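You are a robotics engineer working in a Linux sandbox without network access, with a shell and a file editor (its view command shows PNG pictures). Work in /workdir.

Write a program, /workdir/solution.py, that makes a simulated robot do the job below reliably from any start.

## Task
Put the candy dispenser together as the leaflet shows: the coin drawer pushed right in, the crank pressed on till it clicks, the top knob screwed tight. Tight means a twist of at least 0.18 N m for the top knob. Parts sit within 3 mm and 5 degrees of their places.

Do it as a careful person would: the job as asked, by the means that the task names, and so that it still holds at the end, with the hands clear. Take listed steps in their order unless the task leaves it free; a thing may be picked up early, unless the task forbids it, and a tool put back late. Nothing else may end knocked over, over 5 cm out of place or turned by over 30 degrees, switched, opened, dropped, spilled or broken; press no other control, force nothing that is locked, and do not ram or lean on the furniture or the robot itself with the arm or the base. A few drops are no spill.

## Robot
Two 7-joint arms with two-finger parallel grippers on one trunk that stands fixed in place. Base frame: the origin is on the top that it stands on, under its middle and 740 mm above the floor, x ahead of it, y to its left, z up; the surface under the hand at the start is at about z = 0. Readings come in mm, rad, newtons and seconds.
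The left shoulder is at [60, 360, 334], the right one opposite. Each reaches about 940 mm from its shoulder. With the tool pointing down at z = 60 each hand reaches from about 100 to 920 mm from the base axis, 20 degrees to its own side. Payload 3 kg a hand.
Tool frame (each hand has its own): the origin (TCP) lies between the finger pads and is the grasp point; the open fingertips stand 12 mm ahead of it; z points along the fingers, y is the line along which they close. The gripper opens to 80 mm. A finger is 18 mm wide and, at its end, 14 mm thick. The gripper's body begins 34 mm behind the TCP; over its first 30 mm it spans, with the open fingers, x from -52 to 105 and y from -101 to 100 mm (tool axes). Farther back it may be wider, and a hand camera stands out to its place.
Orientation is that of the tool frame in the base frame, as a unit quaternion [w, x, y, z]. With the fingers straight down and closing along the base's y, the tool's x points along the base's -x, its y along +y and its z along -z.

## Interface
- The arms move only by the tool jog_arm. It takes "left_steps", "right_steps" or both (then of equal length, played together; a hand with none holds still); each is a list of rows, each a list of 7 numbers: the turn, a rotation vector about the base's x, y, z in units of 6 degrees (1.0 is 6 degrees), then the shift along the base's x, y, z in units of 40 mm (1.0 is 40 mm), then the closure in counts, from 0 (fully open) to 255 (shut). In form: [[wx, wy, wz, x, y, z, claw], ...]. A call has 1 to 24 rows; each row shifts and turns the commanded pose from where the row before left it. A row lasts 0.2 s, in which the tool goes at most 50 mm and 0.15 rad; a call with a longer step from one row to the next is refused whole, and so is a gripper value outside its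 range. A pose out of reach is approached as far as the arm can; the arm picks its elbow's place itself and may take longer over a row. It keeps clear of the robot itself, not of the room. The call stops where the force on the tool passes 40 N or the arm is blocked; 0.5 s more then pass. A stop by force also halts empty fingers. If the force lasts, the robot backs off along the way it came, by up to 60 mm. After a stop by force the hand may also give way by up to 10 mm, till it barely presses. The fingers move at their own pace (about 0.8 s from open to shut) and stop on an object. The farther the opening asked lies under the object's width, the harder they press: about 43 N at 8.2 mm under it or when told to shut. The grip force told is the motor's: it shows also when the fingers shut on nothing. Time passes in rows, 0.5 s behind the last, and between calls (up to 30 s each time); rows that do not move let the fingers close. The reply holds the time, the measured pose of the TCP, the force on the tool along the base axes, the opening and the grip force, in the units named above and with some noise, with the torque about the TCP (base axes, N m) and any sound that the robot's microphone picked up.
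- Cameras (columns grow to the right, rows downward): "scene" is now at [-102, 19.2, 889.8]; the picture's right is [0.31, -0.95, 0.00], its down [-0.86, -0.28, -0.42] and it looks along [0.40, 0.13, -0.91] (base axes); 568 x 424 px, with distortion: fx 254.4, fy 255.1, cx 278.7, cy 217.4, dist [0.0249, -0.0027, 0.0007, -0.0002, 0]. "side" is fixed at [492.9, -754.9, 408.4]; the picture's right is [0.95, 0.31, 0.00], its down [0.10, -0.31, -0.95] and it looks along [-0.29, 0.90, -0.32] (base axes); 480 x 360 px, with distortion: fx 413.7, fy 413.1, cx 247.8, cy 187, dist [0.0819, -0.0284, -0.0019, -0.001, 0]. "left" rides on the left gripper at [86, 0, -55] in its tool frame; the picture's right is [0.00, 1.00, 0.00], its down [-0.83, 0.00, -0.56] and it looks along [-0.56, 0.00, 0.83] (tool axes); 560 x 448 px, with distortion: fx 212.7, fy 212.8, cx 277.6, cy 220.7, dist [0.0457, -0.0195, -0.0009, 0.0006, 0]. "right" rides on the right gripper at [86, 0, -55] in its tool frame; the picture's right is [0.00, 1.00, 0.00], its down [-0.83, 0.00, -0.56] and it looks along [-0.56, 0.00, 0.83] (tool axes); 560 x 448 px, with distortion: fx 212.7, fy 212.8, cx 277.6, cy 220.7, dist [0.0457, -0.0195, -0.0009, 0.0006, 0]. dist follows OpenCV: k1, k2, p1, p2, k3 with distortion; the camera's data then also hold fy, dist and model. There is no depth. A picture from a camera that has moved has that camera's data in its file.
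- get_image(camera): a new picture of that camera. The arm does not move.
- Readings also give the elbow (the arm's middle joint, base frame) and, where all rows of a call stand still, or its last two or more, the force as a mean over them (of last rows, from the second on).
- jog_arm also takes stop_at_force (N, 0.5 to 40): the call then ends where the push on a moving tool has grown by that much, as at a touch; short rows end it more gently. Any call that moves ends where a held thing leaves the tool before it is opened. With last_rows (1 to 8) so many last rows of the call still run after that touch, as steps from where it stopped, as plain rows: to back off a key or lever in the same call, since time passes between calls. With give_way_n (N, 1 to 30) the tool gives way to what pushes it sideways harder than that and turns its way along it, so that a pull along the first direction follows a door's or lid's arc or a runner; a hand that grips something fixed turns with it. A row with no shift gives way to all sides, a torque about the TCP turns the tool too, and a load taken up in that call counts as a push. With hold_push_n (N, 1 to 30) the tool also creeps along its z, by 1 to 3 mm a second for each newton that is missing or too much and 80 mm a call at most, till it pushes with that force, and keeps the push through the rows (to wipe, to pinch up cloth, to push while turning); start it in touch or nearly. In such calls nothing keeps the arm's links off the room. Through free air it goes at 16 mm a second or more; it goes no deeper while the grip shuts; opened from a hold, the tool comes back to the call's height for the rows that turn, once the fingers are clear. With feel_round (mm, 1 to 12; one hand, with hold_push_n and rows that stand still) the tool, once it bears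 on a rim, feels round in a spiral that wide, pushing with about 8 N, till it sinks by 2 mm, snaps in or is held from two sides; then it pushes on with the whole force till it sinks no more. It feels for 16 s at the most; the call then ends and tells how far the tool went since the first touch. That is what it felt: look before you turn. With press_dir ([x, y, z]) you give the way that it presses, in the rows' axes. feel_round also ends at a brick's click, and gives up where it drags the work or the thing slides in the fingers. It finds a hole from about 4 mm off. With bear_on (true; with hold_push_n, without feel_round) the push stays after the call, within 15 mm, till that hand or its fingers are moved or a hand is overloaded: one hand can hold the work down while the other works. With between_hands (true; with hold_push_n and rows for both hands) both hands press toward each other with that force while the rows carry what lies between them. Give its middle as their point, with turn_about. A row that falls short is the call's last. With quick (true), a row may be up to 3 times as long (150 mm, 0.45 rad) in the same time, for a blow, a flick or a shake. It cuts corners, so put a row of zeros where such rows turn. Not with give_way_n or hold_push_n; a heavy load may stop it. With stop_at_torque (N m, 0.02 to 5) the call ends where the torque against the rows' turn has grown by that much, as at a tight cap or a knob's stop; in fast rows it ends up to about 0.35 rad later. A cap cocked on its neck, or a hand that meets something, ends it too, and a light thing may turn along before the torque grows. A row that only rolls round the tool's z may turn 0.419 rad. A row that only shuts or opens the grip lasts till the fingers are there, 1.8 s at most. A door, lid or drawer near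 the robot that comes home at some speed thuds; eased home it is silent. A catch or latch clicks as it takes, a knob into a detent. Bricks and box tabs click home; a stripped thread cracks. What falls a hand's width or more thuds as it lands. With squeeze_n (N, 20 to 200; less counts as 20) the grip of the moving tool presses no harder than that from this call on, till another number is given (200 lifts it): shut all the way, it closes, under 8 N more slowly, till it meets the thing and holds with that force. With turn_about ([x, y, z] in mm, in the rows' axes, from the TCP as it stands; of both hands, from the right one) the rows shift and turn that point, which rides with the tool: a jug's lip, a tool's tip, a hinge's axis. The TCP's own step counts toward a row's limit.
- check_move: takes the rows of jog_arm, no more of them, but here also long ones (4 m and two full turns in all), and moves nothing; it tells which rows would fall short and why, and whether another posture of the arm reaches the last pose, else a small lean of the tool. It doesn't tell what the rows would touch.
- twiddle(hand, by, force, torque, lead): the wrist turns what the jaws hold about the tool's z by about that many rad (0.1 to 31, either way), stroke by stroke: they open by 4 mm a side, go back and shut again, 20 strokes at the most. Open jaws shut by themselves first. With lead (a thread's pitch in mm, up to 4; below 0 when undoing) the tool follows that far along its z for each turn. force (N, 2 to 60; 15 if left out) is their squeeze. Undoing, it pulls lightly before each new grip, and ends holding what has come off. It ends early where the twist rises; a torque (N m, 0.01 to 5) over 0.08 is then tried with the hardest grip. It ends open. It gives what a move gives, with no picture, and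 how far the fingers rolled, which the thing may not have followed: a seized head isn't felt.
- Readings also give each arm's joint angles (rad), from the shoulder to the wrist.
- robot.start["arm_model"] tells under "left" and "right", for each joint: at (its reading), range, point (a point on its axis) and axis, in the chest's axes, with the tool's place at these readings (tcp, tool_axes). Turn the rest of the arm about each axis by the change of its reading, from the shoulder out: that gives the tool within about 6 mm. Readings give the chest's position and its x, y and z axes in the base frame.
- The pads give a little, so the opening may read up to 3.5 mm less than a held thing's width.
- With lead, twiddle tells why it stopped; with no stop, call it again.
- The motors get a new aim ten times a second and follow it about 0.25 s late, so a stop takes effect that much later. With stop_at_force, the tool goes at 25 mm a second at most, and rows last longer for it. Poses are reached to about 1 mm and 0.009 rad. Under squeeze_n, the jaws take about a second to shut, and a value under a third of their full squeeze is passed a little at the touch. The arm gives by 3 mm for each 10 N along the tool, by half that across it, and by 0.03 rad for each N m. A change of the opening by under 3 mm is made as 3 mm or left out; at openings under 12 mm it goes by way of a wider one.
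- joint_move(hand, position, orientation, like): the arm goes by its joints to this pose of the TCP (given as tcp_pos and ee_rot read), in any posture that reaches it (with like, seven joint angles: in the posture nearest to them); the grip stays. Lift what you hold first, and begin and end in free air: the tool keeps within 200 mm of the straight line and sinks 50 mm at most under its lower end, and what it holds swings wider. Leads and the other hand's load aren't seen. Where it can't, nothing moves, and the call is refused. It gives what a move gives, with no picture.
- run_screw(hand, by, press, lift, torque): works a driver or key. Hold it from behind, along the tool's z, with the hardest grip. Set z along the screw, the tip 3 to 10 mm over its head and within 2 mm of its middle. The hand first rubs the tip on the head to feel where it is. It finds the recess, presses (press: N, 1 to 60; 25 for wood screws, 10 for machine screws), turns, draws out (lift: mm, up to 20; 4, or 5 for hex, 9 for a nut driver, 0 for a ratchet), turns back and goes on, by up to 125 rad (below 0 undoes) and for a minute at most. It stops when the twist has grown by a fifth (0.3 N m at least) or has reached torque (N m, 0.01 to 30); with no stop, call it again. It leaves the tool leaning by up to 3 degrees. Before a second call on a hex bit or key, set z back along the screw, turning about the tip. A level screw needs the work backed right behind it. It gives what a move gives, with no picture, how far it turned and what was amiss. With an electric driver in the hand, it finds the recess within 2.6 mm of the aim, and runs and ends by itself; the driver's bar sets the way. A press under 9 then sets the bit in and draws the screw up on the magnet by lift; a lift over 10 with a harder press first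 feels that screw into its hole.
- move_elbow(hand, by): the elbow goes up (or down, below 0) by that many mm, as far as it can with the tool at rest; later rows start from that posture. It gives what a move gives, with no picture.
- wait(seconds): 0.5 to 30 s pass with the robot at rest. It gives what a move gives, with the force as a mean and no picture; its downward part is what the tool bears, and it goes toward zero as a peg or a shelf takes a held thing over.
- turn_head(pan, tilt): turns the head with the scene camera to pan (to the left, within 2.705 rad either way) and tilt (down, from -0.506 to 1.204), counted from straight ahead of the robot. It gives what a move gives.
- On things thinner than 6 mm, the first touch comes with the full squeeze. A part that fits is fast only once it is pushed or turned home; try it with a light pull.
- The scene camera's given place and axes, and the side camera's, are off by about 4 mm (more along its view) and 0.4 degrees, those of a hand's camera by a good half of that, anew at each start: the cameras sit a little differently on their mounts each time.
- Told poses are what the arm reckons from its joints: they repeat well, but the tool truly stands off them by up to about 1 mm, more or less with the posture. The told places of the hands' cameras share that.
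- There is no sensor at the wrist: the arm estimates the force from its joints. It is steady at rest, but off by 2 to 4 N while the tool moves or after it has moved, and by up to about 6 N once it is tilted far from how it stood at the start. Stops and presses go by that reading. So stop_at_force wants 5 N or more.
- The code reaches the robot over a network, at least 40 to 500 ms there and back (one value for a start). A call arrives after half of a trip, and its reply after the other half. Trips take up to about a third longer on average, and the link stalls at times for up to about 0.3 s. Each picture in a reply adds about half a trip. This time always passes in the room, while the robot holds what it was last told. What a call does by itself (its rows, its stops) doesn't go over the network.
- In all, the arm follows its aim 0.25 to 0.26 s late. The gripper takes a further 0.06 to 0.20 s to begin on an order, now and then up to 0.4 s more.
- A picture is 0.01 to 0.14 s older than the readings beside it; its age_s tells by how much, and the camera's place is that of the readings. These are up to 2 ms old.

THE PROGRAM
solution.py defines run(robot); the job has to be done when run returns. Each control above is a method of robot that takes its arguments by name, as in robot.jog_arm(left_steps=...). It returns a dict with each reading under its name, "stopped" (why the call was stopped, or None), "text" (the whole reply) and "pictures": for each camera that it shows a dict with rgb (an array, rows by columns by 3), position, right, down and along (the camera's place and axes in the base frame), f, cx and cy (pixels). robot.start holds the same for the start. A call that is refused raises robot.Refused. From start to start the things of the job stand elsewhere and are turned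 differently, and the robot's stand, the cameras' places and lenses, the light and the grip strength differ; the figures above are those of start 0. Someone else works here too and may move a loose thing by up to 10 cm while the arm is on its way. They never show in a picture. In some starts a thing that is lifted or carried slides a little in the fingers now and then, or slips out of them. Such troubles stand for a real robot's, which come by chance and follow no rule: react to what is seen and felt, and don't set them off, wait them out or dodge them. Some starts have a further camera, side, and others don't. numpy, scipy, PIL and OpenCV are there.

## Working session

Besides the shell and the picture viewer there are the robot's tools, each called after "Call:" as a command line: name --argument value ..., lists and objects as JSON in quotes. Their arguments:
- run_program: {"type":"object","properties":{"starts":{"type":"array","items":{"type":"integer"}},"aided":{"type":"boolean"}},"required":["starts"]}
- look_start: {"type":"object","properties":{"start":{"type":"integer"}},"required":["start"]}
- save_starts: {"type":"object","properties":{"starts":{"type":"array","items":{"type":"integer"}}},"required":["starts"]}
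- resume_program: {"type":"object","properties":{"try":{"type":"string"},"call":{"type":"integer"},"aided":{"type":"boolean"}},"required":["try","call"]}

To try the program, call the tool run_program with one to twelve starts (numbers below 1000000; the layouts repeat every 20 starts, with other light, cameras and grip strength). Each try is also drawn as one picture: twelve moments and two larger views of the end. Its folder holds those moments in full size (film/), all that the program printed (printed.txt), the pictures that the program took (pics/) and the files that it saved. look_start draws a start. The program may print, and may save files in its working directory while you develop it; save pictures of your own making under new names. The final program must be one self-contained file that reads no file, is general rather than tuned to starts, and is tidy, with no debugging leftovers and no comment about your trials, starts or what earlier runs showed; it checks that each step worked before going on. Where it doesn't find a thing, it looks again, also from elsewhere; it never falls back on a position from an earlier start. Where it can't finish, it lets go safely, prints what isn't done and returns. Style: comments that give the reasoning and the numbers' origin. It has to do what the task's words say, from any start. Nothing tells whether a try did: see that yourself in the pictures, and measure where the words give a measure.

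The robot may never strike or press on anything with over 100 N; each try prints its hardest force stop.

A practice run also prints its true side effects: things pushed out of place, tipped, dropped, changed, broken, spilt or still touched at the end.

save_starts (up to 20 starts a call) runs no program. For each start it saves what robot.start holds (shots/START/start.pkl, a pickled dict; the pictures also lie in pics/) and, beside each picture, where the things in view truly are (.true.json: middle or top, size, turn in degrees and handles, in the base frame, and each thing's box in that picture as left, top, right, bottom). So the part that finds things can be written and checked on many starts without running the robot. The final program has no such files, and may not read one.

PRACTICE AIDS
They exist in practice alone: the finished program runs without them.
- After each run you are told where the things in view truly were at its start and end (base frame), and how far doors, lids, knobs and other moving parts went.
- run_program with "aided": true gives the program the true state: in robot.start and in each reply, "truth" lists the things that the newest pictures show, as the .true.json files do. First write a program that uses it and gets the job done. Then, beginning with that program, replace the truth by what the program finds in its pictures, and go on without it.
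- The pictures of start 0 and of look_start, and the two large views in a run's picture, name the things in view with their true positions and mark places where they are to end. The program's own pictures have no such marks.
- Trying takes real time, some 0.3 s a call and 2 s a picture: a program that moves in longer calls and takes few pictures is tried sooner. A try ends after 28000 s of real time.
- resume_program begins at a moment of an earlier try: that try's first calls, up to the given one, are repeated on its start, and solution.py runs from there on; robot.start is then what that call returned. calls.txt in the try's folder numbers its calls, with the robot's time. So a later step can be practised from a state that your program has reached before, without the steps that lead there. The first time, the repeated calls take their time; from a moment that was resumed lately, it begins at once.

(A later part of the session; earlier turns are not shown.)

```bash
cd /workdir && cat src/25_shapes.py src/27_finding.py
```

```text
# ---------------------------------------------------------------------------
# The parts, as measured in close pictures
# ---------------------------------------------------------------------------

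# The base's frame stands on the table under the rod, with x to its front. A round part's
# stands in the middle of its underside, the drawer's at the foot of the back of its front
# plate and the crank's in the mouth of its hub; in the last two, x points to the handle.

AHEAD, ASIDE = np.eye(3)[:2]
BODY = np.array([[-55.8, -56.0, 3.2], [56.0, 56.0, 99.6]])
ROD_TOP = 268.0
DRAWER_BOXES = (((-54.2, -29.0, 0.0), (0.0, 29.0, 18.0), 1.2),     # tray: corners and the edges' radius
                ((0.0, -33.9, 0.0), (3.0, 33.9, 22.0), 0.8),       # front plate
                ((1.0, -7.5, 0.4), (26.6, 7.5, 18.1), 1.9))        # handle
CRANK_BAR = np.array([[14.5, -23.0, -6.4], [28.0, 23.0, 6.4]])
ON_END = pose(rotation=turn([0.0, math.pi / 2, 0.0]))              # lays a shape's z along x


def opposite(colour):
    return tuple(-np.array(colour))


def beyond(edges, eye):
    """Points far behind the ground just outside the edges: an outline shows only where these do."""
    return edges.point + 1.5 * unit(edges.out) + 400.0 * unit(edges.point - eye)


def front_panel(x, half, bottom, top, colour):
    return panel([(x, -half, bottom), (x, half, bottom), (x, half, top), (x, -half, top)], AHEAD, colour)


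def front_edges(eye, up):
    """The base's chrome plate with its coin slot, and the sides of the drawer's slot."""
    sides = [line((56.0, side * 30.0, 9.0), (56.0, side * 30.0, 26.0), AHEAD, side * ASIDE, DARK) for side in (-1, 1)]
    return join([front_panel(57.7, 30.0, 33.7, 94.1, opposite(RED)), front_panel(57.7, 13.0, 87.1, 90.0, DARK),
                 *sides]).facing(eye)


def body_edges(eye, up):
    body = rounded_box(*BODY, 7.4, eye, RED)
    return body.only(~behind_drum(beyond(body, eye), eye, 53.0, 100.0, 125.0)) + front_edges(eye, up)


def collar_edges(eye, up):
    outside = circle(52.9, 124.8, RED, crease=False).facing(eye) + shaft(103 * UP, 123 * UP, 52.9, eye, RED)
    return outside.only(~behind_box(beyond(outside, eye), eye, *BODY))


def rod_edges(eye, up, bottom=232.0):
    return shaft(bottom * UP, 265.0 * UP, 2.8, eye, ANY, step=1.5)


def base_edges(eye, up):
    return (body_edges(eye, up) + collar_edges(eye, up)
            + circle(40.1, 121.8, LIGHT, inner=True).facing(eye) + shaft(140 * UP, 265 * UP, 2.8, eye, ANY, step=5.0))


def drawer_edges(eye, up):
    """It is black, so only its outline shows."""
    parts = []
    for box in DRAWER_BOXES:
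        edges = rounded_box(*box, eye, BLACK)
        ground = beyond(edges, eye)
        covered = [behind_box(ground, eye, *other[:2]) for other in DRAWER_BOXES if other is not box]
        parts.append(edges.only(~np.any(covered, 0)))
    return join(parts)


def crank_edges(eye, up):
    bar = sheen(box_outline(CRANK_BAR[0] + 3.2, CRANK_BAR[1] - 3.2, GREY, trim=0.0), 3.2, math.pi / 2, eye, up)
    bar = bar.only((np.abs(bar.point[:, 1]) > 10.0) | (bar.point[:, 0] > 17.5))
    hub = sheen(line(2 * AHEAD, 12.5 * AHEAD, -UP, ASIDE, GREY, crease=False, step=1.5), 9.0, 2 * math.pi, eye, up)
    rim = circle(9.0, 0.0, GREY, step=1.5).placed(ON_END)
    sight = unit(eye - rim.point)
    bright = 2 * np.maximum((rim.out * sight).sum(1), 0.0) * (rim.out @ up) > sight @ up + 0.05
    hub += Edges(rim.point, rim.along, -AHEAD, GREY, rim.faces, True).only(bright)
    return bar + hub.only(~behind_box(hub.point, eye, CRANK_BAR[0] + 0.5, CRANK_BAR[1] - 0.5))


def spoked_edges(eye, colour, thickness, half_window, height):
    """A disc with three windows, the first of them along x, and a hub with a bore."""
    parts = [circle(39.5, thickness, colour, crease=False), circle(39.5, 0.0, colour, crease=False, top=False)]
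    for middle in np.arange(3) * 120 * DEG:
        span = (middle - half_window + 0.05, middle + half_window - 0.05)
        parts.append(circle(34.8, thickness, colour, inner=True, span=span, step=2.0))
        for side in (-1, 1):
            spoke = level(middle + side * half_window)
            parts.append(line(13.0 * spoke + thickness * UP, 33.8 * spoke + thickness * UP,
                              UP, side * np.cross(spoke, UP), colour))
    disc = join(parts).facing(eye)
    hub = circle(10.9, height, LIGHT) + circle(3.2, height, LIGHT, inner=True)
    return disc.only(~behind_drum(disc.point, eye, 12.0, 0.0, height)) + hub.facing(eye)


def wheel_edges(eye, up):
    return spoked_edges(eye, LIGHT, 9.2, 27.5 * DEG, 21.8)


def guard_edges(eye, up):
    return spoked_edges(eye, YELLOW, 2.4, 41.5 * DEG, 17.9)


def gasket_edges(eye, up):
    return join(circle(radius, z, DARK, crease=False, inner=radius < 45, top=z > 0)
                for radius in (40.9, 48.1) for z in (0.0, 9.4)).facing(eye)


def globe_edges(eye, up):
    """Clear plastic shows a dark outline, and pale rings where its neck and its foot are seen end on."""
    sphere = ball(47.2 * UP, 61.1, eye, DARK)
    rings = [circle(radius, z, LIGHT, inner=inner)
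             for radius, z, inner in ((32.8, 105.0, False), (30.4, 105.0, True), (43.9, 9.2, False), (37.0, 9.2, True))]
    return join([sphere.only((sphere.point[:, 2] > 12.0) & (sphere.point[:, 2] < 88.0)), *rings])


def ring_edges(eye, up):
    return (circle(40.7, 10.6, METAL) + circle(34.5, 11.0, METAL, inner=True)).facing(eye)


def dome_edges(eye, up):
    rim = circle(45.7, 5.6, RED)
    rim = rim.only(~behind_drum(rim.point, eye, 14.5, 0.0, 28.0) & ~behind_drum(rim.point, eye, 30.0, 0.0, 12.0))
    return (rim + circle(13.5, 28.0, ANY) + circle(3.35, 28.0, LIGHT, inner=True)).facing(eye)


def knob_edges(eye, up):
    return (circle(13.1, 21.6, METAL, step=1.5) + circle(13.1, 10.8, ANY, crease=False, top=False, step=1.5)
            ).facing(eye) + shaft(11.8 * UP, 20.6 * UP, 13.1, eye, ANY, step=1.5)


def hoop_balls(radius, z, size):
    return [(*(radius * level(angle))[:2], z, size) for angle in np.arange(10) * 36 * DEG]


def spins(count):
    return [pose(rotation=spin(2 * math.pi * k / count)) for k in range(count)]


class Part:
    """`balls` cover it, `twins` are the turns that leave it the same, `seat` is its pose on the base."""

    def __init__(self, title, edges, balls, twins, seat):
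        self.title, self.edges, self.twins, self.seat = title, edges, twins, seat
        self.balls = np.array(balls, float)


# In the order of the leaflet. It shows the wheel and the guard with a window to the side.
PARTS = {
    "drawer": Part("coin drawer", drawer_edges,
                   [(x, y, 9, 13) for x in (-45, -27, -8) for y in (-22, 0, 22)] + [(17, 0, 9, 12)],
                   spins(1), pose([56.4, 0.0, 9.0])),
    "crank": Part("crank", crank_edges, [(21, -16, 0, 10), (21, 0, 0, 10), (21, 16, 0, 10), (7, 0, 0, 11)],
                  [pose(), pose(rotation=turn(math.pi * AHEAD))], pose([58.0, 0.0, 72.0])),
    "wheel": Part("dispensing wheel", wheel_edges, hoop_balls(30, 5, 11) + [(0, 0, 11, 15)],
                  spins(3), pose(100.0 * UP, spin(90 * DEG))),
    "guard": Part("guard plate", guard_edges, hoop_balls(30, 2, 11) + [(0, 0, 9, 14)],
                  spins(3), pose(122.0 * UP, spin(90 * DEG))),
    "gasket": Part("globe gasket", gasket_edges, hoop_balls(41, 5, 9), spins(24), pose(122.0 * UP)),
    "globe": Part("globe", globe_edges, [(0, 0, 47, 61)], spins(24), pose(126.5 * UP)),
    "ring": Part("top ring", ring_edges, hoop_balls(35, 5, 8), spins(24), pose(224.5 * UP)),
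    "dome": Part("dome", dome_edges, hoop_balls(34, 5, 12) + [(0, 0, 14, 18)], spins(24), pose(231.0 * UP)),
    "knob": Part("top knob", knob_edges, [(0, 0, 13, 16)], spins(24), pose(259.0 * UP)),
}


# ---------------------------------------------------------------------------
# Finding things: each has a pattern of colours that is slid over maps of the table
# ---------------------------------------------------------------------------

CELL = 3.0                                       # of the maps
WORKSPACE = np.array([[-60.0, -780.0], [720.0, 780.0]])


def ramp(value, low, high):
    return np.clip((value - low) / (high - low), 0.0, 1.0)


def colour_kinds(view):
    """How well each pixel goes with each kind of surface, from 0 to 1.

    Light and colour cast differ, so colours are taken against the table's, in logarithms.
    """
    logs = np.log(view.smooth + 4.0)
    ground = np.stack(np.meshgrid(np.arange(130, 520, 8), np.arange(-440, 441, 8), [0]), -1).reshape(-1, 3)
    pixels = view.pixels(ground)
    samples = view.sample(pixels[view.inside(pixels) & ~view.hidden(ground)][None], logs)[0]
    greenness = samples[:, 1] - samples[:, ::2].mean(1)
    logs = logs - np.median(samples[greenness > 0.6 * np.percentile(greenness, 85)], 0)
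    bright, redder, bluer = logs[..., 1], logs[..., 0] - logs[..., 1], logs[..., 2] - logs[..., 1]
    red = ramp(redder, 0.5, 0.9)
    dark = ramp(-bright, 0.45, 0.8) * (1 - red)
    yellow = ramp(redder - bluer, 0.2, 0.45) * (1 - red) * (1 - dark)
    plain = (1 - red) * (1 - dark) * (1 - yellow)
    grey = plain * np.maximum(ramp(redder + bluer, 0.08, 0.22), ramp(bright, 0.45, 0.7))
    return dict(red=red, dark=dark, yellow=yellow, grey=grey, table=plain - grey, white=grey * ramp(bright, -0.05, 0.25),
                haze=plain * ramp(bluer, 0.0, 0.09))


def hoops(*radii):
    return np.array([radius * level(angle)[:2] for radius in radii
                     for angle in np.linspace(0.0, 2 * math.pi, max(6, round(radius)), endpoint=False)])


def patch(x0, x1, y0, y1):
    return np.array([(x, y) for x in np.arange(x0, x1 + 0.1, CELL) for y in np.arange(y0, y1 + 0.1, CELL)])


def both_sides(points):
    return np.concatenate([points, points * [1.0, -1.0]])


def spokes(first, half):
    return np.array([radius * level((first + third + side) * DEG)[:2]
                     for third in (0, 120, 240) for side in (-half, 0, half) for radius in (21, 27)])


class Pattern:
    """A way for a thing to lie. `rest` is its pose then, `turns` are the bearings that differ.

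    Each clue gives a kind of surface, the height and the points at which it is looked for,
    and whether it must be there or must not.
    """

    def __init__(self, clues, turns=(0.0,), rest=None):
        self.clues, self.turns, self.rest = clues, np.array(turns) * DEG, pose() if rest is None else rest


ALL_ROUND = range(0, 360, 10)
PATTERNS = {   # the large ones first, since what is found hides what lies behind it
    "base": [Pattern([("red", 120, hoops(24, 38, 48), True), ("red", 120, hoops(70, 88), False)])],
    "leaflet": [Pattern([("white", 0, patch(-204, 204, -91, -82), True), ("table", 0, patch(-204, 204, -111, -102), True),
                         *(("table", 0, patch(side * 228 - 12, side * 228 + 12, -105, -90), True) for side in (-1, 1))],
                        range(0, 360, 3))],
    "dome": [Pattern([("red", 8, hoops(20, 32, 42), True), ("red", 8, hoops(52, 58), False)])],
    "guard": [Pattern([("yellow", 0, hoops(37), True), ("yellow", 0, spokes(60, 9), True),
                       ("yellow", 0, np.concatenate([spokes(0, 28), hoops(47)]), False)], range(0, 120, 8))],
    "wheel": [Pattern([("white", 8, hoops(37), True), ("white", 8, spokes(60, 22), True),
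                       ("white", 8, spokes(0, 14), False), ("white", 8, hoops(48), False)], range(0, 120, 8))],
    "gasket": [Pattern([("dark", 8, hoops(44.5), True), ("dark", 8, hoops(15, 30), False), ("dark", 8, hoops(58), False)])],
    "drawer": [Pattern([("dark", 16, patch(-51, 0, -26, 26), True), ("dark", 16, patch(8, 23, -4.5, 4.5), True),
                        ("dark", 16, both_sides(patch(12, 27, 16, 31)), False),
                        ("dark", 16, np.concatenate([both_sides(patch(-51, -9, 37, 40)), patch(-65, -62, -27, 27)]), False)],
                       ALL_ROUND)],
    "ring": [Pattern([("grey", 8, hoops(37.6), True), ("table", 8, hoops(8, 16, 25), True), ("table", 8, hoops(50), True)])],
    "globe": [Pattern([("haze", 50, hoops(15, 30, 42, 53), True), ("haze", 50, hoops(72, 82), False),
                       ("white", 50, hoops(15, 30, 42, 53), False), ("haze", 100, hoops(22, 30), True)])],
    "crank": [Pattern([("grey", 16, patch(6, 9, -19.5, 19.5), True), ("grey", 16, patch(-9, -3, -3, 3), True),
                       ("grey", 16, both_sides(patch(-12, -6, 15, 24)), False),
                       ("grey", 16, np.concatenate([patch(20, 23, -24, 24), both_sides(patch(0, 15, 31, 34)),
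                                                    patch(-24, -21, -9, 9)]), False)],
                      ALL_ROUND, pose([-13.0, 0.0, 11.7], turn(11 * DEG * ASIDE))),   # it lies with its hub raised
              Pattern([("grey", 28, patch(-3, 3, -19.5, 19.5), True), ("grey", 28, both_sides(patch(-3, 3, 15, 21)), True),
                       ("grey", 28, both_sides(patch(-24, 24, 12, 15))[:, ::-1], False),
                       ("grey", 28, both_sides(patch(-6, 6, 31, 34)), False)],
                      range(0, 180, 10), pose(rotation=turn(-90 * DEG * ASIDE)))],    # or stands on its hub
    "knob": [Pattern([("grey", 22, hoops(3, 7, 10), True), ("grey", 22, hoops(18, 21), False),
                      ("table", 22, hoops(27, 33), True)])],
}


class Maps:
    """What the views show on level planes over a part of the table."""

    def __init__(self, views, bounds=WORKSPACE):
        self.views = views
        self.cells = np.stack(np.meshgrid(*(np.arange(low, high, CELL) for low, high in bounds.T), [0.0], indexing="ij"),
                              -1)[:, :, 0]
        self.kinds = [colour_kinds(view) for view in views]
        self.planes = {}

    def plane(self, z):
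        """For each view, the cells' pixels and how much it counts there: most where it looks straight down."""
        if z not in self.planes:
            self.planes[z] = []
            for view in self.views:
                points = self.cells + z * UP
                pixels, sparse = view.pixels(points), points[1::3, 1::3]
                shown = ~view.hidden(sparse.reshape(-1, 3), margin=3.0).reshape(sparse.shape[:2])
                shown = cv2.resize(shown.astype(np.float32), points.shape[1::-1]) * view.inside(pixels)
                self.planes[z].append((pixels, (shown * unit(view.eye - points)[..., 2] ** 4).astype(np.float32)))
        return self.planes[z]

    def layer(self, kind, z):
        """The weighted sum of that kind over the views, and the sum of the weights."""
        plane = self.plane(z)
        return (sum(weight * view.sample(pixels, kinds[kind])
                    for view, kinds, (pixels, weight) in zip(self.views, self.kinds, plane)),
                sum(weight for _, weight in plane))

    def hide(self, blocks):
        """From now on, leave out what lies in or behind these blocks."""
        for view in self.views:
            view.blocked.append(lambda points, eye: behind_blocks(points, eye, blocks))
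        self.planes = {}

    def find(self, name, allowed):
        """The pose at which the thing's pattern fits best among the allowed cells; its support is 1 at best."""
        best = Fit(None, 0.0, 0)
        for pattern in PATTERNS[name]:
            layers = [self.layer(kind, z) for kind, z, _, _ in pattern.clues]
            for angle in pattern.turns:
                score = allowed.astype(np.float32)
                for (_, _, points, wanted), layer in zip(pattern.clues, layers):
                    offsets = np.round(points @ spin(angle)[:2, :2].T / CELL).astype(int)
                    half = np.abs(offsets).max(0)
                    kernel = np.zeros(2 * half + 1, np.float32)
                    np.add.at(kernel, tuple((offsets + half).T), 1.0 / len(offsets))
                    there, seen = (cv2.filter2D(image, -1, kernel, borderType=cv2.BORDER_CONSTANT) for image in layer)
                    share = there / (seen + 0.03)
                    score *= share if wanted else 1 - share
                cell = np.unravel_index(np.argmax(score), score.shape)
                if score[cell] > best.support:
                    best = Fit(pose(self.cells[cell], spin(angle)) @ pattern.rest, float(score[cell]), 0)
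        return best

    def table(self):
        """The corners of the table's top: the hull of the largest green patch."""
        there, seen = self.layer("table", 0)
        green = cv2.morphologyEx((there > 0.6 * seen + 0.02).astype(np.uint8), cv2.MORPH_OPEN, np.ones((9, 9), np.uint8))
        _, labels, stats, _ = cv2.connectedComponentsWithStats(green)
        patch_cells = self.cells[labels == 1 + np.argmax(stats[1:, cv2.CC_STAT_AREA])]
        return cv2.convexHull(patch_cells[:, :2].astype(np.float32))[:, 0]


def depth_within(corners, points):
    """How far inside a convex polygon the points are."""
    sides = unit(np.roll(corners, -1, 0) - corners)
    inward = sides[:, ::-1] * [-1.0, 1.0]
    return (points[..., :2] @ inward.T - (corners * inward).sum(1)).min(-1)
```

```bash
cd /workdir && cat src/30_arms.py src/40_motion.py
```

```text
# ---------------------------------------------------------------------------
# The arms' geometry and the room that they have
# ---------------------------------------------------------------------------

class Chain:
    """An arm's joints. Every method takes many postures at once."""

    # Balls that cover the links, measured in pictures of the arm: the joint at whose
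    # point they are anchored, their offsets along the axes of two joints, their radius.
    LINKS = (
        [(1, 1, side, 2, 0, 60) for side in (-72, 0, 72)]                  # shoulder
        + [(1, 2, out, 2, 0, 60) for out in (100, 190, 280)]               # upper arm
        + [(3, 3, side, 2, 0, 60) for side in (-55, 55)]                   # elbow
        + [(5, 4, -back, 5, 0, 60) for back in (380, 300, 220)]            # forearm
        + [(5, 4, -back, 5, side, size) for back, size in ((140, 42), (70, 46), (0, 54)) for side in (-72, 0, 72)]
        + [(6, 6, -back, 5, 0, 52) for back in (75, 120)])                 # wrist
    SHOULDER, UPPER, WRIST = slice(0, 3), slice(0, 11), slice(17, None)
    SIZES = np.array([link[-1] for link in LINKS], float)

    def __init__(self, start, hand):
        model = start["arm_model"][hand]
        chest = pose(start["chest position"], np.array(start["chest axes"], float).T)
        self.rest = np.array(model["at"], float)
        self.low, self.high = np.array(model["range"], float).T
        self.points = carry(chest, model["point"])
        self.axes = unit(np.array(model["axis"], float) @ chest[:3, :3].T)
        self.tool = chest @ pose(model["tcp"], Rotation.from_matrix(np.array(model["tool_axes"]).T).as_matrix())
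        self.sense = np.sign(self.axes[0, 2])   # the two arms count their rolling joints in opposite senses
        self.cross = np.array([[[0, -z, y], [z, 0, -x], [-y, x, 0]] for x, y, z in self.axes])

    def frames(self, joints):
        """The tool's poses, and a point and the direction of each joint's axis."""
        change = np.atleast_2d(joints) - self.rest
        count = len(change)
        rotation, shift = np.broadcast_to(np.eye(3), (count, 3, 3)), np.zeros((count, 3))
        points, axes = np.empty((count, 7, 3)), np.empty((count, 7, 3))
        for j, cross in enumerate(self.cross):
            points[:, j], axes[:, j] = rotation @ self.points[j] + shift, rotation @ self.axes[j]
            angle = change[:, j, None, None]
            rotation = rotation @ (np.eye(3) + np.sin(angle) * cross + (1 - np.cos(angle)) * (cross @ cross))
            shift = points[:, j] - rotation @ self.points[j]
        tools = np.zeros((count, 4, 4))
        tools[:, :3, :3], tools[:, :3, 3] = rotation @ self.tool[:3, :3], rotation @ self.tool[:3, 3] + shift
        tools[:, 3, 3] = 1.0
        return tools, points, axes

    def solve(self, goals, joints, rounds, ease=0.0):
        """Joints that reach the goals with the least motion, as jog_arm finds them.

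        Also gives what is left of the way and how freely the tool can move there.
        With `ease`, the spare freedom is used to keep the joints off their limits.
        """
        lever = 300.0   # mm that count as much as a radian
        for step in range(rounds + 1):
            tools, points, axes = self.frames(joints)
            error = np.concatenate([(goals[..., :3, 3] - tools[:, :3, 3]) / lever,
                                    turn_vector(goals[..., :3, :3] @ tools[:, :3, :3].transpose(0, 2, 1))], 1)
            size = np.linalg.norm(error, axis=1)
            columns = np.concatenate([np.cross(axes, tools[:, None, :3, 3] - points) / lever, axes], 2)
            square = columns.transpose(0, 2, 1) @ columns
            if step == rounds:
                return joints, size, np.sqrt(np.maximum(np.linalg.eigvalsh(square)[:, 0], 0.0))
            share = (2 * joints - self.low - self.high) / (self.high - self.low)
            drift = -ease * share ** 3 * (step < rounds - 4)
            error = error * np.minimum(1.0, 0.5 / np.maximum(size, 1e-9))[:, None] - (drift[:, None] @ columns)[:, 0]
            move = (columns @ np.linalg.solve(square + 1e-3 * np.eye(6), error[..., None]))[..., 0]
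            joints = np.clip(joints + move + drift, self.low, self.high)

    def balls(self, joints):
        _, points, axes = self.frames(joints)
        axes[:, ::2] *= self.sense
        return np.stack([points[:, anchor] + first * axes[:, i] + second * axes[:, j]
                         for anchor, i, first, j, second, _ in self.LINKS], 1)

    def seeds(self, position):
        """Postures to start a search from: the elbow up or to either side, the wrist every way."""
        towards = self.sense * bearing(position - self.points[1])
        return np.clip([[towards + elbow, 0.4, -elbow, 2.0, roll, bend, twist]
                        for elbow in (-0.9, 0.0, 0.9)
                        for roll, bend in ((0.0, 1.0), (1.6, 1.3), (-1.6, 1.3))
                        for twist in (-2.4, 0.8)], self.low, self.high)


def hand_balls(gap):
    """Balls that cover the hand (rows of x, y, z, radius in the tool frame); the first six are the fingers."""
    return np.array(
        [(0, side * (gap / 2 + y), z, 10) for y, z in ((7, 2), (14, -12), (19, -27)) for side in (-1, 1)]
        + [(0, y, -52, 24) for y in np.linspace(-84, 84, 7)] + [(0, y, -80, 33) for y in np.linspace(-70, 70, 5)]
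        + [(-40, -8, -56, 17), (-40, 8, -56, 17), (-38, 0, -84, 22)]      # the plate on its back
        + [(90, -9, -64, 21), (90, 9, -64, 21), (58, 0, -82, 24)]         # the camera on its bracket
        + [(0, 0, -135, 48), (58, 0, -142, 34), (-58, 0, -142, 34)], float)


def block(frame, half=(0.0, 0.0), radius=0.0, top=0.0, middle=(0.0, 0.0)):
    """An upright box with rounded corners that stands on the table: a row for `room_left`."""
    x, y, _ = carry(frame, [*middle, 0.0])
    return x, y, bearing(frame[:3, 0]), *half, radius, top


def room_left(centres, radii, blocks):
    """The least distance from any of the balls (last axis but one) to any of the blocks."""
    least = np.full(centres.shape[:-1], 1e3)
    for x, y, angle, half_x, half_y, radius, top in blocks:
        above = centres[..., 2] - top
        near = above < radii + 60.0   # farther off makes no difference to a plan
        flat = np.abs((centres[near][:, :2] - [x, y]) @ spin(angle)[:2, :2]) - [half_x, half_y]
        beside = np.linalg.norm(np.maximum(flat, 0.0), axis=1) + np.minimum(flat.max(1), 0.0) - radius
        distance = (np.hypot(np.maximum(beside, 0.0), np.maximum(above[near], 0.0))
                    + np.minimum(np.maximum(beside, above[near]), 0.0))
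        least[near] = np.minimum(least[near], distance)
    return (least - radii).min(-1)


def ball_gap(centres, radii, others, other_radii):
    """The least distance between two sets of balls."""
    square = ((centres ** 2).sum(-1)[..., :, None] + (others ** 2).sum(-1)[..., None, :]
              - 2 * centres @ np.swapaxes(others, -1, -2))
    return (np.sqrt(np.maximum(square, 0.0)) - radii[:, None] - other_radii).min((-1, -2))


def robot_blocks(chains):
    """The camera mast (foot, plate and the pole that leans back) and the arms' feet and columns."""
    origin = pose()
    blocks = [block(origin, radius=60, top=50), block(origin, (100, 35), 2, 112, (-25, 0))]
    blocks += [block(origin, radius=32, top=z, middle=(25 - 0.21 * z, 0)) for z in (250, 400, 550, 700, 950)]
    for chain in chains:
        foot = pose(chain.points[0])
        blocks += [block(foot, radius=57, top=330), block(foot, (55, 75), 20, 60, (-80, 0))]
        blocks += [block(foot, (30, 0), radius, top, (-30, 0)) for radius, top in ((72, 45), (66, 90), (60, 140))]
    return blocks


def behind_blocks(points, eye, blocks):
    """Which of the points any of the blocks holds or hides from `eye`."""
    hidden = np.zeros(len(points), bool)
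    for x, y, angle, half_x, half_y, radius, top in blocks:
        to_block = inverse(pose([x, y, 0.0], spin(angle)))
        local, source = carry(to_block, points), carry(to_block, eye)
        if half_x or half_y:
            corner = np.array([half_x + radius, half_y + radius, top])
            hidden |= behind_box(local, source, -corner, corner)
        else:
            hidden |= behind_drum(local, source, radius, 0.0, top)
    return hidden


# ---------------------------------------------------------------------------
# Planning and making moves
# ---------------------------------------------------------------------------

SAFE_HEIGHT = 320.0   # nothing on the table, the finished dispenser included, is higher than 290 mm

# mm a row of 0.2 s. A touch at 10 mm/s jolts with up to 40 N, so nothing is met faster.
FAST, BRISK, SLOW, CREEP = 42.0, 24.0, 8.0, 1.5
NO_LOAD = np.zeros((0, 4))


def sample_ways(ways):
    """Poses along ways that have equally many corners: an array of ways by poses."""
    samples = [[way[0]] for way in ways]
    for corner in range(1, len(ways[0])):
        lengths = np.array([apart(way[corner - 1], way[corner]) for way in ways])
        count = max(1, math.ceil((lengths / [45.0, 0.3]).max()))
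        for way, poses in zip(ways, samples):
            poses += [between(way[corner - 1], way[corner], (k + 1) / count) for k in range(count)]
    return np.array(samples)


def place_balls(tools, balls):
    return tools[..., None, :3, 3] + balls[:, :3] @ np.swapaxes(tools[..., :3, :3], -1, -2)


def load_balls(name, frame):
    """The balls that cover a part at that pose."""
    balls = PARTS[name].balls
    return np.column_stack([carry(frame, balls[:, :3]), balls[:, 3]])


def overhead(tool, load=NO_LOAD):
    """The pose straight above at which the hand and its load clear everything on the table."""
    balls = np.concatenate([hand_balls(80.0), load])
    lowest = (carry(tool, balls[:, :3])[:, 2] - balls[:, 3]).min()
    return shifted(tool, max(SAFE_HEIGHT - lowest, 0.0) * UP)


class Plan:
    """A way for an arm, with the postures along it. `index` tells which of the ways offered it is."""

    def __init__(self, arm, index, way, path, cost):
        self.arm, self.index, self.way, self.path, self.cost = arm, index, way, path, cost
        self.grip = self.twin = self.goal = None   # what the way is for; set by whoever offered it


class Arm:
    def __init__(self, rig, name):
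        self.rig, self.name = rig, name
        self.chain = Chain(rig.reply, name)
        self.mount = MOUNT
        self.set_gap(self.gap)
        self.holds, self.held = None, None   # the name of what it holds, and that thing's pose in the tool frame

    def reading(self, key):
        return np.array(self.rig.reply[f"{self.name}_{key}"], float)

    @property
    def tool(self):
        return pose(self.reading("tcp_pos"), Rotation.from_quat(np.roll(self.reading("ee_rot"), -1)).as_matrix())

    @property
    def joints(self):
        return self.reading("joint angles")

    @property
    def gap(self):
        return float(self.reading("finger_gap"))

    @property
    def force(self):
        return self.reading("wrist_force")

    @property
    def load(self):
        return load_balls(self.holds, self.held) if self.holds in PARTS else NO_LOAD

    @property
    def other(self):
        return next(arm for arm in self.rig.arms if arm is not self)

    def balls(self, joints=None):
        """The centres and radii of the balls that cover the arm, its hand and its load."""
        joints = self.joints if joints is None else joints
        hand = np.concatenate([hand_balls(self.gap), self.load])
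        centres = [self.chain.balls(joints)[0], place_balls(self.chain.frames(joints)[0][0], hand)]
        return np.concatenate(centres), np.concatenate([Chain.SIZES, hand[:, 3]])

    # The margins below allow for the coarse balls and for things being known to about 5 mm.

    def hand_room(self, tools, gap, load, blocks):
        """How much room the hand has at these poses."""
        hand = np.concatenate([hand_balls(gap), load])
        centres = place_balls(tools, hand)
        margin = np.full(len(hand), 7.0)
        margin[:6] = margin[len(hand) - len(load):] = 3.0
        body = slice(6, len(hand) - len(load))
        over_table = (centres[..., body, 2] - hand[body, 3]).min(-1)
        return np.min([room_left(centres, hand[:, 3] + margin, blocks), 10.0 * over_table,
                       room_left(centres, hand[:, 3] + 3.0, self.rig.fixed)], 0)

    def link_room(self, joints, gap, load, blocks, other):
        """How much room the links have in these postures, and the hand against the links of both arms."""
        links, sizes = self.chain.balls(joints), Chain.SIZES
        hand = np.concatenate([hand_balls(gap), load])
        centres = place_balls(self.chain.frames(joints)[0], hand)
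        moving, wrist = slice(Chain.SHOULDER.stop, None), Chain.WRIST
        return np.min([
            room_left(links[:, moving], sizes[moving] + 12.0, blocks),
            room_left(links[:, 6:], sizes[6:] + 5.0, self.rig.fixed),
            (links[..., 2] - sizes).min(1) - 15.0,
            ball_gap(centres, hand[:, 3], links[:, Chain.UPPER], sizes[Chain.UPPER]) - 8.0,
            ball_gap(links[:, wrist], sizes[wrist], links[:, Chain.SHOULDER], sizes[Chain.SHOULDER]) - 5.0,
            ball_gap(np.concatenate([links, centres], 1), np.concatenate([sizes, hand[:, 3]]), *other) - 15.0], 0)

    def plans(self, ways, gap, load, blocks, other, tall=(), here=False):
        """Those of the ways that the arm can follow, the best first; with `here`, from its present posture.

        The whole arm keeps off `blocks` and the balls `other`; only the hand may come close to `tall`.
        """
        poses = sample_ways(ways)
        hand_room = self.hand_room(poses, gap, load, blocks).min(1)
        blocks = blocks + list(tall)
        open_ways = np.flatnonzero(hand_room >= 0)
        if not len(open_ways):
            return []
        seeds = [self.joints[None] if here else np.vstack([self.joints, self.chain.seeds(poses[k, -1, :3, 3])])
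                 for k in open_ways]
        index = np.repeat(open_ways, [len(group) for group in seeds])
        joints = np.concatenate(seeds)
        # The posture is chosen where the way is deepest, and followed back to the beginning.
        order = list(range(poses.shape[1]))
        if not here:
            deepest = int(np.argmin(poses[open_ways[0], :, 2, 3]))
            joints = self.chain.solve(poses[index, deepest], joints, 24, ease=0.15)[0]
            for step in order[deepest::-1]:
                joints = self.chain.solve(poses[index, step], joints, 2)[0]
        path, room = np.zeros((len(index), 0, 7)), hand_room[index]
        slack, freedom = np.full(len(index), 9.0), np.full(len(index), 9.0)
        for step in order:
            joints, error, free = self.chain.solve(poses[index, step], joints, 2)
            slack = np.minimum(slack, np.minimum(joints - self.chain.low, self.chain.high - joints).min(1))
            freedom = np.minimum(freedom, free)
            room = np.minimum(room, self.link_room(joints, gap, load, blocks, other))
            keep = (error < 0.01) & (slack > 0.06) & (freedom > 0.07) & (room >= 0)
            path = np.concatenate([path, joints[:, None]], 1)
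            index, path, joints, slack, freedom, room = (
                item[keep] for item in (index, path, joints, slack, freedom, room))
            if not len(index):
                return []
        cost = (2.0 * np.maximum(1 - room / 30.0, 0) ** 2 + 3.0 * np.maximum(1 - slack / 0.45, 0) ** 2
                + 3.0 * np.maximum(1 - freedom / 0.25, 0) ** 2 + 0.08 * np.linalg.norm(path[:, 0] - self.joints, axis=1))
        found = []
        for k in np.argsort(cost):
            if not any(plan.index == index[k] and np.abs(plan.path[0] - path[k, 0]).max() < 0.6 for plan in found):
                found.append(Plan(self, int(index[k]), ways[index[k]], path[k], float(cost[k])))
        return found

    def row(self, shift=(0.0, 0.0, 0.0), swing=(0.0, 0.0, 0.0)):
        return [*(np.array(swing) / (6 * DEG)).tolist(), *(np.array(shift) / 40.0).tolist(), self.claw]

    def rows(self, start, end, pace):
        shift, swing = end[:3, 3] - start[:3, 3], turn_vector(end[:3, :3] @ start[:3, :3].T)
        count = max(1, math.ceil(max(np.linalg.norm(shift) / pace,
                                     np.linalg.norm(swing) / min(0.14, max(pace / 250.0, 0.02)))))
        return [self.row(shift / count, swing / count)] * count

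    def jog(self, rows, **options):
        """Play the rows; tells why they were stopped, or None."""
        for first in range(0, len(rows), 24):
            self.rig.call("jog_arm", **{f"{self.name}_steps": rows[first:first + 24]}, **options)
            if self.rig.reply["stopped"]:
                break
        return self.rig.reply["stopped"]

    def follow(self, *goals, pace=FAST, rest=0):
        """Go through the poses on straight lines. `rest` rows at the end let the arm come to rest."""
        rows, start = [], self.tool
        for goal in goals:
            rows += self.rows(start, goal, pace) + [self.row()]   # a still row keeps the corner from being cut
            start = goal
        stopped = self.jog(rows[:-1] + [self.row()] * rest)
        distance, angle = apart(self.tool, start)
        if stopped or distance > 12.0 or angle > 0.1:
            raise Trouble(f"the {self.name} hand did not get where it was sent")

    def settle(self, goal, pace=SLOW):
        """Go to a pose as exactly as the joints' friction allows."""
        for _ in range(4):
            self.follow(goal, pace=pace, rest=2)
            distance, angle = apart(self.tool, goal)
            if distance < 0.6 and angle < 0.006:
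                break

    def feel(self, shift, force=6.0, pace=CREEP):
        """Creep by `shift` till something is met; tells whether it was."""
        return bool(self.jog(self.rows(pose(), pose(shift), pace) + [self.row()], stop_at_force=force))

    def set_gap(self, gap):
        """The opening to take on during the next move."""
        self.claw = float(np.clip(255.0 * (1 - gap / 80.0), 0.0, 255.0))

    def grip(self, gap, **options):
        self.set_gap(gap)
        self.jog([self.row()], **options)

    def release(self):
        self.grip(self.gap + 18.0)
        self.holds = None

    def can_follow(self, goals):
        """Whether the robot itself expects to get along these poses."""
        poses = [self.tool, *goals]
        rows = [self.row(end[:3, 3] - start[:3, 3], turn_vector(end[:3, :3] @ start[:3, :3].T))
                for start, end in zip(poses, poses[1:])]
        return "would fall short" not in self.rig.robot.check_move(**{f"{self.name}_steps": rows})["text"]

    def free_room(self, joints):
        """How much room the whole arm has in these postures."""
        tools, blocks = self.chain.frames(joints)[0], self.rig.blocks()
        return np.minimum(self.hand_room(tools, self.gap, self.load, blocks),
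                          self.link_room(joints, self.gap, self.load, blocks, self.other.balls()))

    def routes(self, goal):
        """Postures to pass on the way to `goal` such that the arm keeps well clear of everything, the best first."""
        start = self.joints
        random = np.random.default_rng(0).normal(size=(120, 7)) * np.linspace(0.0, 0.7, 120)[:, None]
        vias = np.clip((start + goal) / 2 + random, self.chain.low + 0.2, self.chain.high - 0.2)
        share = np.linspace(0.0, 1.0, 14)[:, None]
        paths = np.concatenate([start + share * (vias[:, None] - start), goal + share[::-1] * (vias[:, None] - goal)], 1)
        room = self.free_room(paths.reshape(-1, 7)).reshape(len(vias), -1)
        tools = self.chain.frames(paths.reshape(-1, 7))[0][:, :3, 3].reshape(len(vias), -1, 3)
        # Near its ends the way needs no more room than they have themselves.
        wanted = np.minimum(np.minimum(room[0, 0] + 150 * np.abs(paths - start).max(2),
                                       room[0, -1] + 150 * np.abs(paths - goal).max(2)) - 3.0, 22.0)
        ends = tools[0, [0, -1]]
        within = (tools > np.minimum(ends.min(0), [150, -650, 330]) - 40) & (tools < np.maximum(ends.max(0), [700, 650, 750]) + 40)
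        length = np.linalg.norm(vias - start, axis=1) + np.linalg.norm(vias - goal, axis=1)
        good = np.flatnonzero((room >= wanted).all(1) & within.all((1, 2)))
        return [vias[k] if k else None for k in good[np.argsort(length[good])]]

    def swing(self, goal):
        """Go straight in the joints. joint_move allows only so much of an arc, so a wide one is halved."""
        tools = self.chain.frames(self.joints + np.linspace(0.0, 1.0, 11)[:, None] * (goal - self.joints))[0]
        places = tools[:, :3, 3]
        chord = places[0] + np.linspace(0.0, 1.0, 11)[:, None] * (places[-1] - places[0])
        if np.linalg.norm(places - chord, axis=1).max() > 150.0 or places[:, 2].min() < chord[:, 2].min() - 35.0:
            self.swing((self.joints + goal) / 2)
            self.swing(goal)
            return
        self.rig.call("joint_move", hand=self.name, position=places[-1].tolist(), like=goal.tolist(),
                      orientation=np.roll(Rotation.from_matrix(tools[-1, :3, :3]).as_quat(), 1).tolist())
        if self.rig.reply["stopped"] or np.abs(self.joints - goal).max() > 0.5:
            raise Trouble(f"the {self.name} arm did not get where it was sent")

    def travel(self, goal):
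        """Go to a posture through free air; tells whether that was possible."""
        for attempt in range(4):
            if np.abs(self.joints - goal).max() < 0.02:
                return True
            routes = self.routes(goal)
            if len(routes) <= attempt:
                return False
            try:
                if routes[attempt] is not None:
                    self.swing(routes[attempt])
                self.swing(goal)
                return True
            except self.rig.robot.Refused as error:
                print("REFUSED", error)
        return False

    def parkings(self):
        """Postures that hold the hand high beside the work, with the shoulder turned every way."""
        side = np.sign(self.chain.points[0, 1])
        goal = tool_pose([290.0, side * 640.0, 470.0], -side * 130 * DEG)
        turns = np.linspace(-2.4, 2.4, 13)
        seeds = np.array([[first, -0.5 * math.cos(first + 0.9), -0.9 - first, 2.3, 0.0, 1.3, 0.0] for first in turns])
        joints, error, _ = self.chain.solve(goal, np.clip(seeds, self.chain.low, self.chain.high), 30)
        slack = np.minimum(joints - self.chain.low, self.chain.high - joints).min(1)
        return joints[(error < 0.01) & (slack > 0.2)]

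    def rise(self):
        self.follow(overhead(self.tool, self.load))

    def look(self):
        return View(self.rig.picture(self.name), self.tool @ self.mount, self.tool, self.gap)

    def look_past(self):
        """A view in which what the hand holds counts as being in the way."""
        view = self.look()
        if self.holds in PARTS:
            balls = load_balls(self.holds, self.tool @ self.held)
            view.blocked.append(lambda points, eye: behind_balls(points, eye, balls))
        return view
```

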